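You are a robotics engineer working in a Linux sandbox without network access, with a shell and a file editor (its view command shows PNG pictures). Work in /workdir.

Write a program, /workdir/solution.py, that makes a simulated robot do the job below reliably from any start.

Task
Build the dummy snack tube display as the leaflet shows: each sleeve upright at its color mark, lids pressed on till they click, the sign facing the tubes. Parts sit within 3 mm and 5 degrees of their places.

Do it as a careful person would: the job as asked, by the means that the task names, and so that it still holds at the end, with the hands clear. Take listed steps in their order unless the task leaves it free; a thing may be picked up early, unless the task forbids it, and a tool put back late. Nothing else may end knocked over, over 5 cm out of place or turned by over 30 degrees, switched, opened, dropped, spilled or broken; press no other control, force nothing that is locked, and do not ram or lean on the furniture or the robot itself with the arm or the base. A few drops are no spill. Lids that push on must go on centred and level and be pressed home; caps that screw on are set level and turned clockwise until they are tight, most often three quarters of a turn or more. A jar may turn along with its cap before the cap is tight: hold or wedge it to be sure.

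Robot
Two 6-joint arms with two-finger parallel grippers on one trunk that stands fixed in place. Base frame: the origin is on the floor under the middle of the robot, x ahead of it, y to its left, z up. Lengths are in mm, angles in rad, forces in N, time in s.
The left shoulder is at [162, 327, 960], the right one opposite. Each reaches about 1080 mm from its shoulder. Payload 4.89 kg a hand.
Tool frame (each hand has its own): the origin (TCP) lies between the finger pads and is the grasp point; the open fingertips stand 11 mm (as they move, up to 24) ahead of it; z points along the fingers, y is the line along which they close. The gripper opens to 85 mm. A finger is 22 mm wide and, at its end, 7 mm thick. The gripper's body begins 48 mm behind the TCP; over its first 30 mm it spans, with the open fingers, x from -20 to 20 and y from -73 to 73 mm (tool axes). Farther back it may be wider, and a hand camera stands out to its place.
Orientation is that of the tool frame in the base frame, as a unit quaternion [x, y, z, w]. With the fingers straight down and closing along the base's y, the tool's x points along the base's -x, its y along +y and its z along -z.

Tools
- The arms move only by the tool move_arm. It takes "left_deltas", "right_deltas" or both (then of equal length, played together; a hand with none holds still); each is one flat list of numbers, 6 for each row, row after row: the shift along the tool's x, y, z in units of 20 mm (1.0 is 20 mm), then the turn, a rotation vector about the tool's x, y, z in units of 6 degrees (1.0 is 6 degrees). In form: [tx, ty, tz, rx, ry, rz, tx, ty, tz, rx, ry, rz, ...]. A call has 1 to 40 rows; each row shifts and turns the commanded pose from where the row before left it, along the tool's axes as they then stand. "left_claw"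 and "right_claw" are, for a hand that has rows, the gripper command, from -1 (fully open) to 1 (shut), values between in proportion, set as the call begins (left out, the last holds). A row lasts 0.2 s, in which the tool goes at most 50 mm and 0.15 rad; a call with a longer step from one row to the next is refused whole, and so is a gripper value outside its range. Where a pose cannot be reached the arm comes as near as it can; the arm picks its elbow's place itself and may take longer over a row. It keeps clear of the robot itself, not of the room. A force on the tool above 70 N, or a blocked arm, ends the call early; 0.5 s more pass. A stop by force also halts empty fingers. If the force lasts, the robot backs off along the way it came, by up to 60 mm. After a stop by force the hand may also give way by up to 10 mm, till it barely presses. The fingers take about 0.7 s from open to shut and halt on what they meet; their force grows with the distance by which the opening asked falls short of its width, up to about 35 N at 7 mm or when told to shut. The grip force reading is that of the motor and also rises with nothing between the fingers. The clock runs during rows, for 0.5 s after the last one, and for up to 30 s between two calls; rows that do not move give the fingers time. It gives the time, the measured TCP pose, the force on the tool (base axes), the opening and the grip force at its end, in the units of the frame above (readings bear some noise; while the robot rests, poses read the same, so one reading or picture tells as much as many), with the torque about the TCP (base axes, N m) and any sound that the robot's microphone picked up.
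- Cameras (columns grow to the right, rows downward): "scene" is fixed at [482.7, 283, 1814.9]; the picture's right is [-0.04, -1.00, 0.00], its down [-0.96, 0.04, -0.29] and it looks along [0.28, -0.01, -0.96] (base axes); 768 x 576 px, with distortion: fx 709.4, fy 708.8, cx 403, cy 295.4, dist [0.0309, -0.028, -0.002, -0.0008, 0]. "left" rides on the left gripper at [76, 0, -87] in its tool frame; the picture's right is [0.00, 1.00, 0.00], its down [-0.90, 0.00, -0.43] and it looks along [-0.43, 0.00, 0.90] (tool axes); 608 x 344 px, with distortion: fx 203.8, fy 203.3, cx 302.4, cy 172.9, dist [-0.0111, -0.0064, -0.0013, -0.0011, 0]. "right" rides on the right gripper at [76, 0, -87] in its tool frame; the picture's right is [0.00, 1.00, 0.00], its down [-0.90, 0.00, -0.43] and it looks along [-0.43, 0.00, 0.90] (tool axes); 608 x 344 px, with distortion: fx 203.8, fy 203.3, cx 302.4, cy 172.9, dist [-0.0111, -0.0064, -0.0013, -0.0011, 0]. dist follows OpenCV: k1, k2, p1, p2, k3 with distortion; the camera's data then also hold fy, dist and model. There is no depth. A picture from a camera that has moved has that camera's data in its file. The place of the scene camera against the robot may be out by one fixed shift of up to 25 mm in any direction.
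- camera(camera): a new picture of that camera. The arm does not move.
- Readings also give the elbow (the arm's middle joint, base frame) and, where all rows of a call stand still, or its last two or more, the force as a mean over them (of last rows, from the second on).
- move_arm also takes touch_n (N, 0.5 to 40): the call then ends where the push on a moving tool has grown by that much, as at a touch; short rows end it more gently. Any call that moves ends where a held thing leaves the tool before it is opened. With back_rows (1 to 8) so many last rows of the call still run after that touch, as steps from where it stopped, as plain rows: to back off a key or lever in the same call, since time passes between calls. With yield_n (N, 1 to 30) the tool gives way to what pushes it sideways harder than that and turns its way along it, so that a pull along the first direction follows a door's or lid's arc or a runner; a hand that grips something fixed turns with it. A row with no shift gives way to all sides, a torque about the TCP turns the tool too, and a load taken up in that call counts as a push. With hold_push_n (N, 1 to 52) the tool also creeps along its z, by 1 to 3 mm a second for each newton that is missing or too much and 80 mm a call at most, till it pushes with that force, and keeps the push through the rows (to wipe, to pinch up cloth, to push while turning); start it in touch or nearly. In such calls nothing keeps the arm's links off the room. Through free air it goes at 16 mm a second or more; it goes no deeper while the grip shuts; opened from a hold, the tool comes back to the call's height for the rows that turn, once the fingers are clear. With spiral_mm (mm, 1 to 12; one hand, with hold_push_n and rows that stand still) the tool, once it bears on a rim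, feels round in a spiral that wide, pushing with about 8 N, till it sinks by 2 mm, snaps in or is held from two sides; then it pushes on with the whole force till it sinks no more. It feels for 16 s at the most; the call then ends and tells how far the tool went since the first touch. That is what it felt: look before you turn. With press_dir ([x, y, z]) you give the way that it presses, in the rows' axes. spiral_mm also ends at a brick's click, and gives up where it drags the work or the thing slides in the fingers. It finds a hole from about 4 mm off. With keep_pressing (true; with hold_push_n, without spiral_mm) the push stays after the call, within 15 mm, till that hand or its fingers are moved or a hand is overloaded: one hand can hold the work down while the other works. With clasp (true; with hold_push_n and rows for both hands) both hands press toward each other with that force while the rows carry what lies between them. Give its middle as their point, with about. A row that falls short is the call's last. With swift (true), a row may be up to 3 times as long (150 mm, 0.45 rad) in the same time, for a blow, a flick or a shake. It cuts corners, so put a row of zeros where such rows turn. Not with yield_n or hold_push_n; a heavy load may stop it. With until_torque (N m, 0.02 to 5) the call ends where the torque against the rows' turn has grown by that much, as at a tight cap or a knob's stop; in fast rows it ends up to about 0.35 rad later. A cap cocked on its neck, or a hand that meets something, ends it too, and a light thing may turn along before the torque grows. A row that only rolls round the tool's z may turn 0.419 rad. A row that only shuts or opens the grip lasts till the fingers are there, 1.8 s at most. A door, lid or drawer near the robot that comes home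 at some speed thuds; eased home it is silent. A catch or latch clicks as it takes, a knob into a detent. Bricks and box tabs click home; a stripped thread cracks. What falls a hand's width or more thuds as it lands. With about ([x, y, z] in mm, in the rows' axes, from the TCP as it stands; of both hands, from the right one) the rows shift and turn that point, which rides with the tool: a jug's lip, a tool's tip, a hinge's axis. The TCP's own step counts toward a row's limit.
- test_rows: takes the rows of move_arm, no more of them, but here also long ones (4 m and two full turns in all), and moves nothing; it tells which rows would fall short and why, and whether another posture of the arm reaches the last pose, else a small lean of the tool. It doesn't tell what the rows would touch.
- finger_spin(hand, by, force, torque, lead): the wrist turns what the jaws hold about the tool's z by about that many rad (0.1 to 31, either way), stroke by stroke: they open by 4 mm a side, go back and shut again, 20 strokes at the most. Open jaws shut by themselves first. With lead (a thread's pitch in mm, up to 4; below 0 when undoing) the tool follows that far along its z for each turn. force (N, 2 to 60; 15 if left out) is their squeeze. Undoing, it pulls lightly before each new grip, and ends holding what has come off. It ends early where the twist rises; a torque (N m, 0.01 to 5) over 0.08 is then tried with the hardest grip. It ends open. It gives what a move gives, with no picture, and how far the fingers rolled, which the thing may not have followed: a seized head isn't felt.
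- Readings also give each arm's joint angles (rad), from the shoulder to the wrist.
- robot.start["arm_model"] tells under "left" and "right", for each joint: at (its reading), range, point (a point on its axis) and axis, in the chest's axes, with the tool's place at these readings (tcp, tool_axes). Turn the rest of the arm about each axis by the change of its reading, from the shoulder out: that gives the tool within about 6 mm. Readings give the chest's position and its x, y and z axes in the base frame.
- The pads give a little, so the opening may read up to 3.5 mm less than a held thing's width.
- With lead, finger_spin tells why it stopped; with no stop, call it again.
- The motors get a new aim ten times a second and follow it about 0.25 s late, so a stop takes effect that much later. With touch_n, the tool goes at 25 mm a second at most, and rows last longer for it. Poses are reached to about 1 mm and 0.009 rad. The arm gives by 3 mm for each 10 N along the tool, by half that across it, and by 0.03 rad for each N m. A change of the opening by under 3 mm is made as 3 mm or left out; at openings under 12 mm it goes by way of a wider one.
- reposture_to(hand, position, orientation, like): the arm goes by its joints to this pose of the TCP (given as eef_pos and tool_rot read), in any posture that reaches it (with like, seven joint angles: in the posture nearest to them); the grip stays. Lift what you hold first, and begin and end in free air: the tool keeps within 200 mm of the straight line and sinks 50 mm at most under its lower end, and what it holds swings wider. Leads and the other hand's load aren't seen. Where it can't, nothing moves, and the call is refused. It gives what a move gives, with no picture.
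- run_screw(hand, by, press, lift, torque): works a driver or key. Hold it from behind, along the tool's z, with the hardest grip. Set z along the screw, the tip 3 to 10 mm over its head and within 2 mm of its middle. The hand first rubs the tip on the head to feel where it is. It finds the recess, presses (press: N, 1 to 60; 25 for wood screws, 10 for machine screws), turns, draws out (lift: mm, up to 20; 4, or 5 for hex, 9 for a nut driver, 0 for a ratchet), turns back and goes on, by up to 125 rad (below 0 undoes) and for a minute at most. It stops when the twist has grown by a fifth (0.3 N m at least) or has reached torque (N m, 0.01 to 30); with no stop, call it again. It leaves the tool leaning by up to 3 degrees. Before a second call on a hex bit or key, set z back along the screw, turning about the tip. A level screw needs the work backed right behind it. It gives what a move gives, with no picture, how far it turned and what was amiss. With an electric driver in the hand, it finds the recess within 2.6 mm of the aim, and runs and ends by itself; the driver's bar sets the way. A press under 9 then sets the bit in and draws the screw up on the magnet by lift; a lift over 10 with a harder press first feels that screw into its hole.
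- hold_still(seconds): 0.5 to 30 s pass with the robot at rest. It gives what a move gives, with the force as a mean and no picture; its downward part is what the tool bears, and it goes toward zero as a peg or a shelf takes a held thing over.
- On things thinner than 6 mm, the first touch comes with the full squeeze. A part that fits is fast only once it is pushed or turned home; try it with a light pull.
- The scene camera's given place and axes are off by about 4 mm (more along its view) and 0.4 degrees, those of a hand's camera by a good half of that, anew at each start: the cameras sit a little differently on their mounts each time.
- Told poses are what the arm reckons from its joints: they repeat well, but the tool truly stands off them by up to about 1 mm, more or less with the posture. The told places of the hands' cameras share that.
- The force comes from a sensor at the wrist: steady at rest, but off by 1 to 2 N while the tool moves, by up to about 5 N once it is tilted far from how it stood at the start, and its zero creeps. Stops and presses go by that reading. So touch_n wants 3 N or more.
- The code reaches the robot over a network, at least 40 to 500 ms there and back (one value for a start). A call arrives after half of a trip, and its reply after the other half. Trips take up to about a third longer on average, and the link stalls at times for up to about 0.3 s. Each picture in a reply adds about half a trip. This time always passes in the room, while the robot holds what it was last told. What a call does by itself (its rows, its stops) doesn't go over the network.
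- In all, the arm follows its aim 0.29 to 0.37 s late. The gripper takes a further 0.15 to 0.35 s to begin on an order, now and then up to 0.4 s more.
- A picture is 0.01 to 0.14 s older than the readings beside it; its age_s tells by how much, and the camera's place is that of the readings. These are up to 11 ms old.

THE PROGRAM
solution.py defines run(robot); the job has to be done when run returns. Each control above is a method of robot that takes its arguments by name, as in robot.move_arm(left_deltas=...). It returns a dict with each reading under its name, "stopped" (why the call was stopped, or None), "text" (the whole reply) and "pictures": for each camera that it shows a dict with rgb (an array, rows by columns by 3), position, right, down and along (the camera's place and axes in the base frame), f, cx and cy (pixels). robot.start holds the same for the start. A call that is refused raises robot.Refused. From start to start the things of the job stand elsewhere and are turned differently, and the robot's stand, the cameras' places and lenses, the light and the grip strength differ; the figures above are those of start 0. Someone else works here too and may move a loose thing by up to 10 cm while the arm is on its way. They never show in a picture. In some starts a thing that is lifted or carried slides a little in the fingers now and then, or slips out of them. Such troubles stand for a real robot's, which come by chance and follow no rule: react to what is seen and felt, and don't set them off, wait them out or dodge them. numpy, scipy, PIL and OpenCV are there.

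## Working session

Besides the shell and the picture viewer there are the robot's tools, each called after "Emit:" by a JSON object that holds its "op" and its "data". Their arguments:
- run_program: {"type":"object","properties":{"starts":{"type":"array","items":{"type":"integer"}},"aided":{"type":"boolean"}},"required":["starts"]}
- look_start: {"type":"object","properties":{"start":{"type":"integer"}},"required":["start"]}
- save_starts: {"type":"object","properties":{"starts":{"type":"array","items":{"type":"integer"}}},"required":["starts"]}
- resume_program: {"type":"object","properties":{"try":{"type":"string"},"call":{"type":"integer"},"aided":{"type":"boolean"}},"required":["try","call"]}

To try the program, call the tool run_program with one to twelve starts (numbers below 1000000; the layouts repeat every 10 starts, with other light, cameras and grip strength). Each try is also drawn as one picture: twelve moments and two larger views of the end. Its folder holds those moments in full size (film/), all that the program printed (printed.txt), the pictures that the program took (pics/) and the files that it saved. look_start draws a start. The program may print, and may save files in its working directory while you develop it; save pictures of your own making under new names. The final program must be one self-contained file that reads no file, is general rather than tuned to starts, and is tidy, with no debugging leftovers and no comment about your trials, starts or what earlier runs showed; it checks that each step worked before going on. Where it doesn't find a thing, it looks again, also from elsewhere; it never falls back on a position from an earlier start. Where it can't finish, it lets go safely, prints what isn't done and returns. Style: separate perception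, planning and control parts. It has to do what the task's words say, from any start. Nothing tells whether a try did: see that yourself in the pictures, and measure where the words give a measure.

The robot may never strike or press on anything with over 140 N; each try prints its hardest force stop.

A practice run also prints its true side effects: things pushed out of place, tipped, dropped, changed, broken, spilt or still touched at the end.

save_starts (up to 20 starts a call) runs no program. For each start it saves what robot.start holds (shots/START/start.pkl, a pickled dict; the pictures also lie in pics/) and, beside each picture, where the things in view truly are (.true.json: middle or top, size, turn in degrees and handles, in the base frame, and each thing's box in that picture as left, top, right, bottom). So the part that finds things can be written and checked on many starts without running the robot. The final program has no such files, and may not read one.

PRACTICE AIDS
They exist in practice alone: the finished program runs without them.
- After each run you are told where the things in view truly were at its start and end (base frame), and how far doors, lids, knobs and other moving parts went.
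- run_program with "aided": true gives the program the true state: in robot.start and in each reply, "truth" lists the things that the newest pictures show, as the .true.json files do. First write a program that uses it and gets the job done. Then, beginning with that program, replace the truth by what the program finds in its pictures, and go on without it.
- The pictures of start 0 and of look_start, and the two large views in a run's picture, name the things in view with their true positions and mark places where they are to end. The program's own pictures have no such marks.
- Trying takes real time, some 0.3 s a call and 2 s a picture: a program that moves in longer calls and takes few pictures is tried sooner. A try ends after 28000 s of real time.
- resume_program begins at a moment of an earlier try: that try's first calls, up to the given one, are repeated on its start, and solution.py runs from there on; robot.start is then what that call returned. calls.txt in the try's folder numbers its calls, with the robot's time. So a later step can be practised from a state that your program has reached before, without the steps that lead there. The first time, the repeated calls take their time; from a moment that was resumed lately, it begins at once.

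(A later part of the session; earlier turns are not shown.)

```bash
cd /workdir/dev && sed -n 340,660p p2_plan.py; cat p3_ctl.py
```

```text
STEEP_LEAN_COSTS = {-50: 40, 50: 41, -58: 43, 58: 44, -65: 46, 65: 47, -72: 49, 72: 50, -80: 52, 80: 53}


@dataclass
class Grasp:
    """The tool's frame in that of a thing, the width that the fingers meet there and their squeeze."""
    frame: Frame
    width: float
    squeeze: float
    cost: float = 0.0


@dataclass
class Move:
    """How one hand takes a thing, and the tool's frame once the thing is over its goal."""
    thing: Thing
    grasp: Grasp
    opening: float
    hover: Frame
    cost: float

    @property
    def pick(self):
        return self.thing.frame @ self.grasp.frame


def backed(tool, distance):
    return tool.shifted(-distance * tool.R[:, 2])


def look_pose(world, pick):
    """Back from a grasp, and up, until the fingers are over all loose parts."""
    height = world.table_z + world.headroom() + 24
    pose = backed(pick, np.clip((height - pick.p[2]) / max(-pick.R[2, 2], 0.1), 55.0, 170.0))
    return pose.shifted(max(height - pose.p[2], 0) * UP)


def lift_pose(arm, pick, height):
    """Straight up from a grasp, or back along the fingers where the arm doesn't reach that."""
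    above = pick.shifted(height * UP)
    return above if arm.solve(above.p[None], above.R[None])[0][0] > 2 else backed(pick, height / max(-pick.R[2, 2], 0.3))


def clear_height(world, thing):
    """How far a thing has to go up to be free of what it stands on, in or around."""
    under = [other for other in itertools.chain(*world.stacks) if np.linalg.norm((other.centre - thing.centre)[:2]) < 25]
    if thing.kind == "sign":
        under = [other for other in (world.rest, world.stand) if other and other.distance(thing.frame.p) < 10]
    return max([LIFT] + [other.surface()[:, 2].max() - thing.surface()[:, 2].min() + 9 for other in under])


def carrying_way(planner, thing, grasp, start, goal, margin=11.0):
    balls = np.vstack([hand_balls(grasp.width), grasp.frame.inverse().carry(part_balls(thing.kind))])
    return planner.way(start, goal, balls, margin, 16.0, keep_low=True)


def first_with_way(planner, moves):
    """The cheapest of the moves whose thing can be carried."""
    for move in sorted(moves, key=lambda move: move.cost)[:8]:
        lift = lift_pose(planner.arm, move.pick, clear_height(planner.world, move.thing))
        if carrying_way(planner, move.thing, move.grasp, lift, move.hover, 14.0):
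            return move
    return None


def round_grasp(shape, degrees, cost, end=ORIGIN):
    """A grip across a round part, closing along its y and leaning against its axis."""
    lean = math.radians(degrees)
    axes, tip = tool_frame(np.zeros(3), 0.0, lean).R, fingertip_reach(shape.grip_width)
    if shape.height > 40:
        pad, height = np.array([0, 0, tip - 15.0]), shape.tip_height + 15.0
    else:
        pad = np.array([np.clip(13.0 * lean, -9.5, 9.5), 0, tip])
        height = shape.tip_height + (11 - abs(pad[0])) * abs(math.sin(lean))
    return Grasp(end @ Frame(height * UP - axes @ pad, axes), shape.grip_width, shape.squeeze, cost)


def seating_grasps(kind):
    return [round_grasp(SHAPES[kind], *pair) for pair in LEAN_COSTS.items()]


def all_grasps(kind):
    """Also steep ones, and those from the foot's side."""
    foot = DISC if kind == "weight" else SHAPES[kind]
    return [round_grasp(shape, degrees, cost, end) for degrees, cost in {**LEAN_COSTS, **STEEP_LEAN_COSTS}.items()
            for shape, end in ((SHAPES[kind], ORIGIN), (foot, upside_down(foot.height)))]


def giving_costs(planner, grasp, goals, drop):
    """The tool's frames over some goals of a part, and what it costs to let go of the part at each."""
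    tools = [goal @ grasp.frame for goal in goals]
    choices = [[tool, tool.shifted((drop + HOVER) * UP), backed(tool, 25), backed(tool, 60)] for tool in tools]
    return [choice[1] for choice in choices], planner.costs(choices, hand_balls(grasp.width + 12), 2.0)


def turning_costs(arm, starts, ends):
    yaws = [np.array([arm.to_polar(tool_pose(tool))[3] for tool in tools]) for tools in (starts, ends)]
    return 3.0 * np.abs(yaws[0][:, None] - yaws[1])


def plan_move(planner, part, grasps, goals, drop=0.0, beneath=()):
    """A move that brings a round part to one of some frames, which it meets the drop's height before it is there."""
    arm, world, planner = planner.arm, planner.world, planner.without(part)
    at_goal, rise, moves = planner.without(*beneath), clear_height(world, part), []
    for grasp in grasps:
        spun = [standing(0, 0, 0, yaw) @ grasp.frame for yaw in YAWS]
        picks = [part.frame @ frame for frame in spun]
        choices = [[pick, backed(pick, 20), backed(pick, 45), look_pose(world, pick), lift_pose(arm, pick, rise)]
                   for pick in picks]
        openings = (min(grasp.width + 24, 85), grasp.width + 10)
        taking = np.array([planner.costs(choices, hand_balls(opening), 3.0) + extra
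                           for opening, extra in zip(openings, (0, 12))])
        if np.isinf(taking).all():
            continue
        taking += [20.0 * (not planner.sees(pick.to_world(HAND_CAMERA.p), part.centre)) + 60 * abs(pick.R[2, 1])
                   for pick in picks]
        hovers, giving = giving_costs(at_goal, grasp, goals, drop)
        costs = grasp.cost + taking.min(0)[:, None] + giving + turning_costs(arm, picks, hovers)
        for _ in range(2):
            i, j = np.unravel_index(costs.argmin(), costs.shape)
            if np.isfinite(costs[i, j]):
                moves.append(Move(part, replace(grasp, frame=spun[i]), openings[taking[:, i].argmin()], hovers[j], costs[i, j]))
                costs[np.abs(wrap(YAWS - YAWS[i])) < 0.6] = np.inf
        if moves and min(move.cost for move in moves) < grasp.cost + 25:
            move = first_with_way(planner, moves)
            if move:
                return move
            moves = []
    return first_with_way(planner, moves)


def pairings(world, kind):
    """The (part, pocket)s that may come next, those with short ways first."""
    pairs = [(part, index) for part in world.loose for index in world.open_pockets(kind)
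             if part.kind == kind and (kind != "sleeve" or part.color == world.marks[index])]
    along = world.stand.frame.R[:, 0]
    return sorted(pairs, key=lambda pair: world.stand.distance(pair[0].centre) + 40 * (pair[1] != 1)
                  + 0.3 * abs((pair[0].centre - world.pocket(pair[1])) @ along))


def plan_seating(planner, kind):
    """The pocket that gets a part of this kind next and the move that brings it there, or None."""
    world, shape = planner.world, SHAPES[kind]
    for part, index in pairings(world, kind):
        goals = [standing(*world.seat(index, kind), yaw) for yaw in YAWS]
        move = plan_move(planner, part, seating_grasps(kind), goals, shape.entry - shape.seat, world.stacks[index])
        if move:
            return index, move
    return None


def free_places(world, thing, arms, least_room=56.0):
    """Places on the table with room for a thing, well within some arms' reach, the nearest first."""
    hull = cv2.convexHull(np.array(world.trodden)[:, :2].astype(np.float32))
    places = np.array([p for p in world.ground(25.0) if cv2.pointPolygonTest(hull, (p[0], p[1]), False) >= 0])
    places[:, 2] = world.table_z
    room = np.min([other.distance(places + z * UP) for other in world.things([thing]) for z in (8, 80)], axis=0)
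    far = np.max([np.linalg.norm((places - arm.mount)[:, :2], axis=1) for arm in arms], axis=0)
    costs = np.linalg.norm(places - thing.centre, axis=1) + 4 * np.maximum(120 - room, 0) + 3 * np.maximum(far - 760, 0)
    costs[(room < least_room) | (far > 920)] = np.inf
    chosen = []
    while len(chosen) < 5 and np.isfinite(costs.min()):
        chosen.append(places[costs.argmin()])
        costs[np.linalg.norm(places - chosen[-1], axis=1) < 80] = np.inf
    return chosen


def table_goals(world, part, arms):
    """Lists of frames in which to leave a part on the table for the first of the arms, the best first.

    Where a flat part can't be set upright, it is left tilted so that it falls upright. A tall one
    is laid down with its top toward the arm, from where the next move sets it upright.
    """
    places, tall = free_places(world, part, arms), SHAPES[part.kind].height > 40
    for tilt, place in itertools.product(np.radians((0, 20, 90) if tall else (0, 30, 45, 60)), places):
        toward = arms[0].bearing(place) + np.pi / 2
        yaws = toward + (np.linspace(-0.6, 0.6, 5) if tilt > 1.5 else YAWS[::2] if tilt else YAWS)
        yield [resting(part.kind, place, yaw, tilt) @ standing(0, 0, 0, spin)
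               for yaw in yaws for spin in ((np.pi / 2, -np.pi / 2) if tilt else (0.0,))]


def plan_relocation(planner, part, main_arm):
    """A move that leaves a part where the main arm has it easier, or None."""
    grasps = [grasp for grasp in all_grasps(part.kind) if np.isfinite(planner.without(part).costs(
        [[part.frame @ standing(0, 0, 0, yaw) @ grasp.frame] for yaw in YAWS], hand_balls(grasp.width + 10), 3.0)).any()]
    moves = (plan_move(planner, part, grasps, goals) for goals in table_goals(planner.world, part, (main_arm, planner.arm)))
    return next(filter(None, moves), None)


def plan_setting_down(planner, part, grasp, start):
    """The tool's frame over a free place for the part that it holds, or None."""
    closing = grasp.frame.R[:, 1]
    square = replace(grasp, frame=standing(0, 0, 0, math.atan2(closing[0], closing[1])) @ grasp.frame)
    for goals in table_goals(planner.world, part, (planner.arm,)):
        hovers, costs = giving_costs(planner, square, goals, 0.0)
        costs += 5 * turning_costs(planner.arm, [start], hovers)[0]
        if np.isfinite(costs.min()) and carrying_way(planner, part, grasp, start, hovers[costs.argmin()]):
            return hovers[costs.argmin()]
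    return None


def plan_press(planner, top):
    """The frame of the shut hand whose fingertips touch the middle of a lid's top, or None."""
    best = (np.inf, None)
    for degrees in (0, -10, 10, -20, 20, -30, 30):
        lean = math.radians(degrees)
        tip = np.array([11.0 * np.sign(lean), 0.0, fingertip_reach(0.0)])
        tools = [tool_frame(np.zeros(3), yaw, lean) for yaw in YAWS]
        tools = [tool.shifted(top - tool.R @ tip) for tool in tools]
        costs = planner.costs([[tool.shifted(10 * UP), tool.shifted(40 * UP)] for tool in tools], hand_balls(0.0), 4.0)
        rolls = planner.arm.solve(np.array([tool.p for tool in tools]), np.array([tool.R for tool in tools]))[1]
        costs += abs(degrees) + np.abs(rolls)
        if costs.min() < best[0]:
            best = (costs.min(), tools[costs.argmin()])
    return best[1]


# ---- moving the sign

SIGN_TILT = math.radians(5)     # within its plane, so that one corner finds the slot first
SIGN_INSET = 6.0                # of that corner from its place along the slot
SIGN_OPENING = 40.0
PAD = np.array([0.0, 0.0, 9.0])     # the middle of the shut pads, in the tool frame


def sign_grasps():
    """Grips of the top edge near one of its ends."""
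    grasps, sign, balls = [], Thing("sign", ORIGIN), hand_balls(3.0)
    for end, offset, facing, degrees in itertools.product((-1, 1), (70, 86, 50, 25), (1, -1), range(-60, 61, 10)):
        tool = tool_frame(np.zeros(3), 0.0 if end * facing > 0 else np.pi, math.radians(degrees))
        tool = tool.shifted(np.array([end * offset, 0, SIGN_HEIGHT - 17]) - tool.R @ PAD)
        body = tool.carry(balls[balls[:, 2] < -55])
        if (sign.distance(body[:, :3]) - body[:, 3]).min() > 8:
            cost = 0.4 * abs(degrees) + 0.3 * abs(offset - 70) + 8 * (facing < 0)
            grasps.append(Grasp(tool, BOXES["sign"][1], BOXES["sign"][1], cost))
    return grasps


def between_pads(grip):
    """The sign's frame in the tool's, once the fingers have pressed it flat between them."""
    normal = grip.R[:, 1]
    flat = turn(np.cross(normal, [0, np.sign(normal[1]), 0])) @ grip.R
    return Frame(PAD - flat @ (grip.to_local(PAD) * [1, 0, 1]), flat)


def near_corner(grasp_frame):
    """The sign's lower corner at the end at which it is gripped, in its own frame."""
    return np.array([math.copysign(SIGN_HALF, grasp_frame.to_world(PAD)[0]), 0.0, 0.0])


def sign_entry(slot, corner, height):
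    """The sign's frame, tilted, with a corner over the slot at a height above the stand."""
    end = np.sign(corner[0])
    return slot.turned(end * SIGN_TILT * slot.R[:, 1], slot.to_world(corner)).shifted(
        (SLOT_DEPTH + height) * UP - end * SIGN_INSET * slot.R[:, 0])


def sign_taking_costs(planner, frame, grasps, rise):
    picks = [frame @ grasp.frame for grasp in grasps]
    choices = [[pick, backed(pick, 50), lift_pose(planner.arm, pick, rise)] for pick in picks]
    return planner.costs(choices, hand_balls(SIGN_OPENING), 6.0) + [grasp.cost for grasp in grasps]


def slotting_costs(planner, grasps):
    """The tool's frames over the slot, and what it costs to put the sign into it, for each grasp."""
    slot = planner.world.slot()
    choices = [[slot @ grasp.frame, backed(slot @ grasp.frame, 50), slot.shifted(12 * UP) @ grasp.frame,
                sign_entry(slot, near_corner(grasp.frame), HOVER) @ grasp.frame] for grasp in grasps]
    return [choice[-1] for choice in choices], planner.costs(choices, hand_balls(30.0), 5.0)


def plan_sign(planner):
    """A move that takes the upright sign from where it is to over the slot, or None."""
    sign, grasps = planner.world.sign, sign_grasps()
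    planner = planner.without(sign)
    alone = planner.without(*(body for body in planner.obstacles if isinstance(body, Body)))
    hovers, costs = slotting_costs(alone, grasps)
    costs += sign_taking_costs(planner, sign.frame, grasps, clear_height(planner.world, sign))
    return first_with_way(alone, [Move(sign, grasp, SIGN_OPENING, hover, cost)
                                  for grasp, hover, cost in zip(grasps, hovers, costs) if np.isfinite(cost)])


def plan_handover(giver, taker):
    """The giver's move that brings the sign to where the taker can grip its other end, or None."""
    world, grasps = giver.world, np.array([grasp for grasp in sign_grasps() if abs(grasp.frame.to_world(PAD)[0]) > 60])
    sign, giver, taker = world.sign, giver.without(world.sign), taker.without(world.sign)
    first_costs = sign_taking_costs(giver, sign.frame, grasps, clear_height(world, sign))
    last_costs = slotting_costs(taker, grasps)[1]
    firsts, lasts = grasps[np.isfinite(first_costs)], grasps[np.isfinite(last_costs)]
    same_end = np.outer(*([near_corner(grasp.frame)[0] for grasp in some] for some in (firsts, lasts))) > 0
    moves = []
    for place, yaw in itertools.product(free_places(world, sign, (giver.arm, taker.arm), 30.0), YAWS[::2]):
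        meeting = standing(*place + 25 * UP, yaw)
        room = min(thing.distance(meeting.carry(part_balls("sign"))[:, :3]).min() for thing in world.things([sign]))
        if room < 25 or same_end.all():
            continue
        giving = sign_taking_costs(giver, meeting, firsts, 0.0) + first_costs[np.isfinite(first_costs)]
        taking = sign_taking_costs(taker, meeting, lasts, LIFT) + last_costs[np.isfinite(last_costs)]
        costs = np.where(same_end, np.inf, giving[:, None] + taking) + max(70 - room, 0)
        for i, j in zip(*np.unravel_index(np.argsort(costs, None)[:min(np.isfinite(costs).sum(), 30)], costs.shape)):
            hover, other = meeting @ firsts[i].frame, taker.arm.body(meeting @ lasts[j].frame, SIGN_OPENING)
            if (Body(giver.arm.body(hover, SIGN_OPENING)).distance(other[:, :3]) - 1.4 * other[:, 3]).min() > 25:
                moves.append(Move(sign, firsts[i], SIGN_OPENING, hover, costs[i, j]))
                break
    return first_with_way(giver, moves)


def plan_steadying(planner):
    """A grasp with which the open fingers can stand astride the sign in its slot, or None."""
    grasps = [grasp for grasp in sign_grasps() if abs(grasp.frame.to_world(PAD)[0]) < 60]
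    costs = sign_taking_costs(planner.without(planner.world.sign), planner.world.slot(), grasps, 0.0)
    return grasps[costs.argmin()] if np.isfinite(costs.min()) else None


# ======================================================================================
# Control
# ======================================================================================

class Trouble(Exception):
    """A step did not go as planned."""


class Lost(Trouble):
    """The held part has left the fingers."""


class Hand:
    """Moves one hand and keeps its readings.

    Rows count from the commanded pose, which the robot doesn't tell; the aim keeps track of it.
    The camera's told place is steadier than the told tool pose, so each picture trims the latter.
    """

    def __init__(self, rig, name):
        self.rig, self.name = rig, name
        self.arm = Arm(name, rig.robot.start)
        self.trim, self.falls_short = ORIGIN, False
        self.aim = self.frame
        mount = self.frame.inverse() @ camera_frame(rig.robot.start["pictures"][name])
        usual = np.linalg.norm(mount.p - HAND_CAMERA.p) < 3 and angle_between(mount, HAND_CAMERA) < 0.01
        self.mount = HAND_CAMERA if usual else mount

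    def _reading(self, key):
        return self.rig.readings[f"{self.name}_{key}"]

    def _told_frame(self):
        return Frame(np.array(self._reading("eef_pos"), float), Rotation.from_quat(self._reading("tool_rot")).as_matrix())

    @property
    def frame(self):
        """The tool's measured frame."""
        told = self._told_frame()
        return Frame(self.trim.p + told.p, self.trim.R @ told.R)

    @property
    def yaw(self):
        return tool_pose(self.aim)[3]

    @property
    def opening(self):
        return float(self._reading("width"))

    @property
    def body(self):
        return self.arm.body(self.frame, self.opening)

    def picture(self):
        picture = self.rig.picture(self.name)
        seen, told = camera_frame(picture) @ self.mount.inverse(), self._told_frame()
        self.trim = Frame(seen.p - told.p, seen.R @ told.R.T)
        if not self.falls_short:
            twist = Rotation.from_matrix(seen.R @ self.aim.R.T).as_rotvec()
            play = np.linalg.norm(twist) < 0.02     # the joints' play evens out over several pictures
            self.aim = Frame(seen.p, turn((0.15 if play else 1.0) * twist) @ self.aim.R)
        return picture

    def _call(self, rows, **options):
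        """Why the call was stopped, if it was."""
        options[f"{self.name}_deltas"] = [float(value) for value in np.ravel(rows)]
        try:
            self.rig.move(**options)
        except self.rig.robot.Refused as refusal:
            return f"a move was refused: {refusal}"
        self.falls_short = "out of reach" in self.rig.readings["text"]
        return self.rig.readings["stopped"]

    def follow(self, frames, rest=0, opening=None, **options):
        """Runs through tool frames, one a row, then rests for some rows.

        Tells whether the touch that was asked for ended it. Any other stop is trouble.
        """
        rows = []
        for frame in frames:
            step = self.aim.inverse() @ frame
            rows.append(np.r_[step.p / 20, Rotation.from_matrix(step.R).as_rotvec() / math.radians(6)])
            self.aim = frame
        rows += [np.zeros(6)] * rest
        if opening is not None:
            options[f"{self.name}_claw"] = float(np.clip(1 - opening / 42.5, -1, 1))
        for first in range(0, len(rows), 40):
            stopped = self._call(rows[first:first + 40], **options)
            if stopped:
                self.aim = Frame(self.frame.p, (self.aim if angle_between(self.aim, self.frame) < 0.02 else self.frame).R)
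                if "as much as was asked" in stopped:
                    return True
                raise (Lost if "left the tool" in stopped else Trouble)(stopped)
        return False

    def line(self, *goals, step=20.0, **options):
        """Goes straight to one tool frame after the other."""
        frames = []
        for start, goal in zip((self.aim, *goals), goals):
            spin = Rotation.from_matrix(start.R.T @ goal.R).as_rotvec()
            count = max(1, math.ceil(max(np.linalg.norm(goal.p - start.p), 200 * np.linalg.norm(spin)) / step))
            frames += [Frame(start.p + share * (goal.p - start.p), start.R @ turn(share * spin))
                       for share in np.arange(1, count + 1) / count]
        return self.follow(frames, **options)

    def shift(self, by, **options):
        return self.line(self.aim.shifted(by), **options)

    def grip(self, opening):
        """Sets the fingers' opening and waits for them."""
        self.follow([], rest=3, opening=opening)
        return self.opening

    def back_off(self, distance=60.0):
        self.line(backed(self.aim, distance), step=15.0, rest=2)

    def press_down(self, force):
        """Presses straight down and eases off again, giving way sideways so that nothing is dragged."""
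        for push in (force, 1.5):
            self.follow([], rest=6, hold_push_n=push, yield_n=1.5, press_dir=[float(value) for value in -self.aim.R[2]])
        self.aim = self.frame


class Rig:
    """The robot: its newest readings, what it has heard and its two hands."""

    def __init__(self, robot):
        self.robot, self.readings = robot, robot.start
        self.hands = [Hand(self, name) for name in ("left", "right")]
        self.snaps = 0

    def move(self, **options):
        self.readings = self.robot.move_arm(**options)
        self.snaps += any("heard" in line and ("snap" in line or "click" in line)
                          for line in self.readings["text"].splitlines())

    def picture(self, camera):
        return self.robot.camera(camera=camera)["pictures"][camera]
```

```bash
cd /workdir/dev && sed -n 1,330p p4_job.py
```

```text
# ======================================================================================
# The job
# ======================================================================================

ATTEMPTS = 8
CALIBRATION_VIEWS = ((0.0, 0.0, 260), (0.0, 0.25, 215), (0.8, 0.0, 195), (1.6, 0.0, 240), (2.5, 0.0, 205),
                     (0.0, -0.4, 215), (-1.6, -0.4, 215), (-1.6, 0.0, 240))     # yaw, lean, distance
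HOPS = [np.zeros(3)] * 2 + [radius * heading(angle) for radius, count in ((1.4, 6), (2.8, 8))
                            for angle in np.arange(count) * 2 * np.pi / count]
SIGN_HOPS = (0.0, 0.5, -0.5, 1.0, -1.0, 1.6, -1.6, 2.2, -2.2)      # across the slot
SIGN_BITE = 7.0     # how deep the sign's first corner goes before the rest follows
SIGN_BACKING = 2.0  # against the slot's back wall, along which it stands upright in spite of the play


class Job:
    """Takes the leaflet's steps one by one, checking each.

    The arm that is nearer to the stand does the work; the other helps with what that one can't reach or see.
    """

    def __init__(self, robot):
        self.rig, self.world = Rig(robot), World()
        self.hand, self.helper = self.rig.hands
        self.grasp = None           # of the held thing
        self.attempt = 0            # how often the present step has been tried before
        self.in_trouble = False
        self.snaps_before = 0       # as the newest part was taken
        self.pressed = set()        # the pockets whose lids are home
        self.sign_home = self.checked = False

    def other(self, hand):
        return self.helper if hand is self.hand else self.hand

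    # ---- moving the empty hands

    def planner(self, hand):
        world, other = self.world, self.other(hand)
        obstacles = world.things() + [Body(other.body)] + [world.held] * (world.holder == other.name)
        return Planner(hand.arm, world, obstacles, self.attempt)

    def travel(self, hand, goal, opening=None, margin=20.0):
        """Takes a hand to a tool frame, over all loose parts. Tells whether there is a way."""
        planner = self.planner(hand)
        balls = np.vstack([hand_balls(width) for width in {hand.opening, hand.opening if opening is None else opening}])
        way = planner.way(hand.aim, goal, balls, margin, self.world.headroom())
        if way:
            hand.follow(planner.frames_along(way, 38.0), rest=2, opening=opening)
        return bool(way)

    def go(self, hand, goal, opening=None):
        """The same, if need be more closely past things, or by way of the hand's parking place."""
        if not (self.travel(hand, goal, opening) or self.travel(hand, goal, opening, 9.0)
                or self.travel(hand, hand.arm.parked(), None, 9.0) and self.travel(hand, goal, opening, 9.0)):
            raise Trouble("there is no free way")

    def park(self, hand, bearing=0.6):
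        goal = hand.arm.parked(bearing)
        if np.linalg.norm(goal.p - hand.frame.p) > 20 and hand.name != self.world.holder:
            self.go(hand, goal, 85.0)

    def get_clear(self):
        """After trouble, opens a hand that is down among the things and draws it back."""
        for hand in self.rig.hands:
            gap = self.planner(hand).rate([[hand.frame]], hand_balls(hand.opening))[1][0]
            if gap < 15 and hand.name != self.world.holder:
                hand.grip(min(hand.opening + 14, 85))
                hand.back_off()
        self.in_trouble = False

    # ---- looking

    def look(self, hand):
        view = View(hand.picture(), self.world.cameras[hand.name])
        view.mask_robot(np.vstack([hand.frame.carry(hand_balls(hand.opening)), self.other(hand).body]))
        return view

    def look_from_above(self):
        view = View(self.rig.picture("scene"), self.world.cameras["scene"])
        view.mask_robot(np.vstack([hand.body for hand in self.rig.hands]))
        return view

    def look_at(self, hand, target, distance, cost=None, margin=25.0):
        """A view of a place from a cheap viewpoint, by default with the hand turned as it is. None if there is none."""
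        for farther in (0, 60, 130):
            for tool in self.planner(hand).viewpoints(target, distance + farther, cost or posed_like(hand.yaw), margin):
                if self.travel(hand, tool, margin=margin - 5):
                    return self.look(hand)
        return None

    def get_bearings(self):
        """Finds the things, and the true places of the cameras against the stand."""
        world = self.world = World()
        for bearing in np.roll((0.6, 1.1, 0.1), -self.attempt):
            for hand in self.rig.hands:
                self.park(hand, bearing)
            scene = self.look_from_above()
            world.survey(scene)
            if world.stand and world.sign:
                break
        if world.stand is None:
            raise Trouble("the stand is not in sight")
        self.hand, self.helper = sorted(self.rig.hands,
                                        key=lambda hand: np.linalg.norm(hand.arm.mount - world.stand.frame.p))
        self.park(self.helper)
        hand, as_seen = self.hand, world.stand.frame.p
        outward = hand.arm.bearing(as_seen)
        views = (self.look_at(hand, as_seen, 330, posed_like(outward + yaw), FAR) for yaw in (0.0, 0.8, -0.8))
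        if not any(view and world.measure_stand(view) for view in views):
            raise Trouble("the hand's camera doesn't find the stand")
        world.align_scene(scene, as_seen)
        as_seen = world.stand.frame.p
        views = [self.look_at(hand, as_seen + STAND_HEIGHT * UP, distance, posed_like(outward + hand.arm.mirror[1] * yaw, lean))
                 for yaw, lean, distance in CALIBRATION_VIEWS]
        views = list(filter(None, views))
        if len(views) < 4 or not world.calibrate_hand(hand.name, views):
            raise Trouble("the views of the stand don't agree")
        world.align_scene(scene, as_seen)
        for view in views:
            world.review(view)
            world.survey(view)
        if not world.read_marks(views):
            raise Trouble("the marks can't be read")

    def views_of_table(self):
        """Looks from above, then with the hands from more and more places."""
        for hand in self.rig.hands:
            self.park(hand, (0.6, 1.1, 0.1)[self.attempt % 3])
        yield self.look_from_above()
        for target, turned in search_targets(self.world):
            for hand in (self.hand, self.helper):
                view = self.look_at(hand, target, 300, posed_like(hand.arm.bearing(target) + turned))
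                self.park(self.helper)
                if view:
                    yield view
                    break

    def search(self):
        """Looks for what is unaccounted for. In the end, it makes do with poorer likenesses."""
        world, views = self.world, []
        for view in self.views_of_table():
            views.append(view)
            world.review(view)
            world.survey(view)
            if world.is_complete():
                return
        for view in views:
            world.survey(view, FAINT)
        if not world.is_complete():
            world.ruled_out.clear()
            raise Trouble("not all things are found")

    def examine(self, part):
        """Looks at a doubted part from three sides, and feels whether a lid lies on its back."""
        world = self.world
        place = np.r_[part.centre[:2], world.table_z + 25]
        for hand in (self.hand, self.helper):
            self.park(self.other(hand))
            directions = [heading(hand.arm.bearing(place) + aside) - 1.2 * UP for aside in (0.0, 1.9, -1.9)]
            views = list(filter(None, (self.look_at(hand, place, 260, looking_along(hand.yaw, direction), 30.0)
                                       for direction in directions)))
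            if len(views) > 1:
                break
        else:
            world.loose.remove(part)
            raise Trouble("its place can't be seen")
        if world.locate(part, views) and part.kind == "lid" and part in world.loose and world.stands_free(part):
            tool = plan_press(self.planner(hand), part.frame.to_world(SHAPES["lid"].height * UP))
            if tool and self.feel(hand, tool) < -5:
                part.frame = part.frame @ upside_down(SHAPES["lid"].height)
            hand.shift(35 * UP * bool(tool), step=12.0, rest=2)

    def feel(self, hand, tool):
        """Lowers the shut fingertips till they touch. Returns how far above this tool frame that is."""
        self.go(hand, tool.shifted(30 * UP), 0.0)
        self.look(hand)
        if not hand.line(tool.shifted(8 * UP), step=5.0, touch_n=4):
            hand.line(tool.shifted(-8 * UP), step=3.0, touch_n=4)
        return hand.frame.p[2] - tool.p[2]

    # ---- handling a round part

    def take(self, hand, move):
        """Grips a part and carries it over its goal."""
        world, part, grasp, color = self.world, move.thing, move.grasp, move.thing.color
        self.park(self.other(hand))
        self.go(hand, look_pose(world, move.pick), move.opening)
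        if part not in world.review(self.look(hand)) and not (part.sure and self.attempt > 1):
            world.doubt(part)
            raise Trouble(f"the {part.kind} is not where it was")
        ways_in = [move.pick, backed(move.pick, 20), backed(move.pick, 45)]
        spare, gap = self.planner(hand).without(part).rate([ways_in], hand_balls(move.opening))
        if part.color != color or spare[0] < 0 or gap[0] < 2:
            raise Trouble(f"the {part.kind} needs another grasp")
        part.sure = False
        if hand.line(backed(move.pick, 50), move.pick, touch_n=8, rest=1):
            raise Trouble(f"the fingers met something on their way to the {part.kind}")
        if world.measure(self.look(hand), part) is False:
            raise Trouble(f"the {part.kind} is no longer there")
        if np.linalg.norm(move.pick.p - hand.frame.p) > 1.2:
            hand.shift(move.pick.p - hand.frame.p, touch_n=8)
        if not -7 < hand.grip(grasp.width - grasp.squeeze) - grasp.width < 3:
            raise Trouble(f"the grip on the {part.kind} failed")
        view = self.look(hand)
        part.frame = part.frame.shifted(-hand.frame.to_local(part.centre)[1] * hand.frame.R[:, 1])
        world.measure(view, part, least_share=0.25)
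        part.sure, self.grasp, self.snaps_before = True, grasp, self.rig.snaps
        world.take_up(part, hand.name, hand.frame.inverse() @ part.frame)
        self.carry(hand, move.hover)

    def lift(self, hand):
        """The tool's frame once the held thing is clear, and the grasp as it now is."""
        world = self.world
        world.held.frame = hand.frame @ world.grip
        return (lift_pose(hand.arm, hand.aim, clear_height(world, world.held)),
                replace(self.grasp, frame=world.grip.inverse()))

    def carry(self, hand, hover):
        world, planner, (lift, grasp) = self.world, self.planner(hand), self.lift(hand)
        way = carrying_way(planner, world.held, grasp, lift, hover)
        if way is None:
            raise Trouble(f"there is no way for the {world.held.kind}")
        hand.line(lift, step=7.0)
        hand.follow(planner.frames_along(way, 22.0), rest=2)
        world.held.frame = hand.frame @ world.grip

    def release(self, hand):
        self.world.let_go()
        hand.grip(self.grasp.width + 12)
        hand.back_off()

    def set_down(self, hand):
        """Lowers the held thing till it touches and lets go. How it comes to rest remains to be seen."""
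        world, thing = self.world, self.world.held
        thing.frame = hand.frame @ world.grip
        hand.shift((world.table_z - 2 - thing.surface()[:, 2].min()) * UP, step=3.0, touch_n=4)
        thing.frame = hand.frame @ world.grip
        world.doubt(thing)
        self.release(hand)

    def holding_hand(self):
        return next(hand for hand in self.rig.hands if hand.name == self.world.holder)

    def put_aside(self):
        """Sets the held part down on the table, to be taken anew."""
        hand, (lift, grasp) = self.holding_hand(), self.lift(self.holding_hand())
        hover = plan_setting_down(self.planner(hand), self.world.held, grasp, lift)
        if hover is None:
            raise Trouble("there is no place for it")
        self.carry(hand, hover)
        self.set_down(hand)

    def relocate(self, part):
        """Leaves a part upright, or nearer to that, where the working arm can take it."""
        for hand in (self.hand, self.helper):
            move = plan_relocation(self.planner(hand), part, self.hand.arm)
            if move:
                self.take(hand, move)
                self.world.measure_held(self.look(hand), hand.frame)
                return self.set_down(hand)
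        self.world.doubt(part)
        raise Trouble(f"the {part.kind} can't be taken")

    def line_up(self, index, offset):
        """Brings the held part upright and just over its seat."""
        world, hand, part = self.world, self.hand, self.world.held
        shape = SHAPES[part.kind]
        for _ in range(5):
            view = self.look(hand)
            if not world.measure_held(view, hand.frame):
                if hand.grip(shape.grip_width - max(shape.squeeze, 10)) < shape.grip_width - 8:
                    raise Lost(f"the {part.kind} has left the fingers")
                raise Trouble(f"the {part.kind} is not seen in the fingers")
            if part.frame.tilt > 0.21:
                raise Trouble(f"the {part.kind} has turned in the fingers")
            if not world.measure_stand(view, [part]):
                raise Trouble("the stand is not where it was")
            error = world.seat(index, part.kind) + offset + (shape.entry - shape.seat + 3.5) * UP - part.frame.p
            if np.linalg.norm(error[:2]) > 25:
                raise Trouble("the stand has been moved")
            if part.frame.tilt > 0.025:
                level = np.cross(part.frame.R[:, 2], UP)
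                hand.line(hand.aim.turned(level, part.frame.p).shifted(error + 5 * UP), step=8.0, rest=2)
            elif np.linalg.norm(error[:2]) > 0.6 or abs(error[2]) > 2.5:
                hand.shift(error, step=6.0, rest=2)
            else:
                hand.aim = hand.aim.shifted(np.r_[error[:2], 0])
                return

    def insert(self, index):
        """Lowers the held part onto its seat, lifting and aiming anew where it lands on a rim."""
        world, hand, part = self.world, self.hand, self.world.held
        drop = SHAPES[part.kind].entry - SHAPES[part.kind].seat

        def height():
            return (hand.frame @ world.grip).p[2] - world.seat(index, part.kind)[2]

        for number, offset in enumerate(HOPS):
            self.line_up(index, offset)
            hand.shift(-(height() + 4) * UP, step=3.0 if drop < 30 else 4.5, touch_n=5)
            if height() > 2.5 and (part.kind == "lid" and number or part.kind == "sleeve" and height() < drop - 1.5):
                hand.shift(-(height() + 6) * UP, step=3.0, touch_n=13)
            if height() < 2.5:
                part.frame = Frame(np.r_[(hand.frame @ world.grip).p[:2], world.seat(index, part.kind)[2]])
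                return
            hand.line(Frame(hand.frame.p + (drop + 4 - height()) * UP, hand.aim.R), step=6.0, rest=2)
        raise Trouble(f"the {part.kind} doesn't go home")

    def add_part(self, kind):
        """Adds one part of a kind to a pocket that lacks it."""
        world, hand = self.world, self.hand
        parts = [part for part in world.loose if part.kind == kind]
        for part in parts:
            view = kind == "sleeve" and part.color is None and self.look_at(hand, part.centre, 210)
            if view:
                world.measure(view, part)
        plan = plan_seating(self.planner(hand), kind)
        if plan is None and not pairings(world, kind):
            for part in parts:
                world.doubt(part)
            raise Trouble("no sleeve shows the colour that is wanted")
        if plan is None:
            return self.relocate(parts[self.attempt % len(parts)])
        index, move = plan
        self.take(hand, move)
        self.insert(index)
        part, part.sure = move.thing, False
        self.release(hand)
        view = self.look(hand)
```

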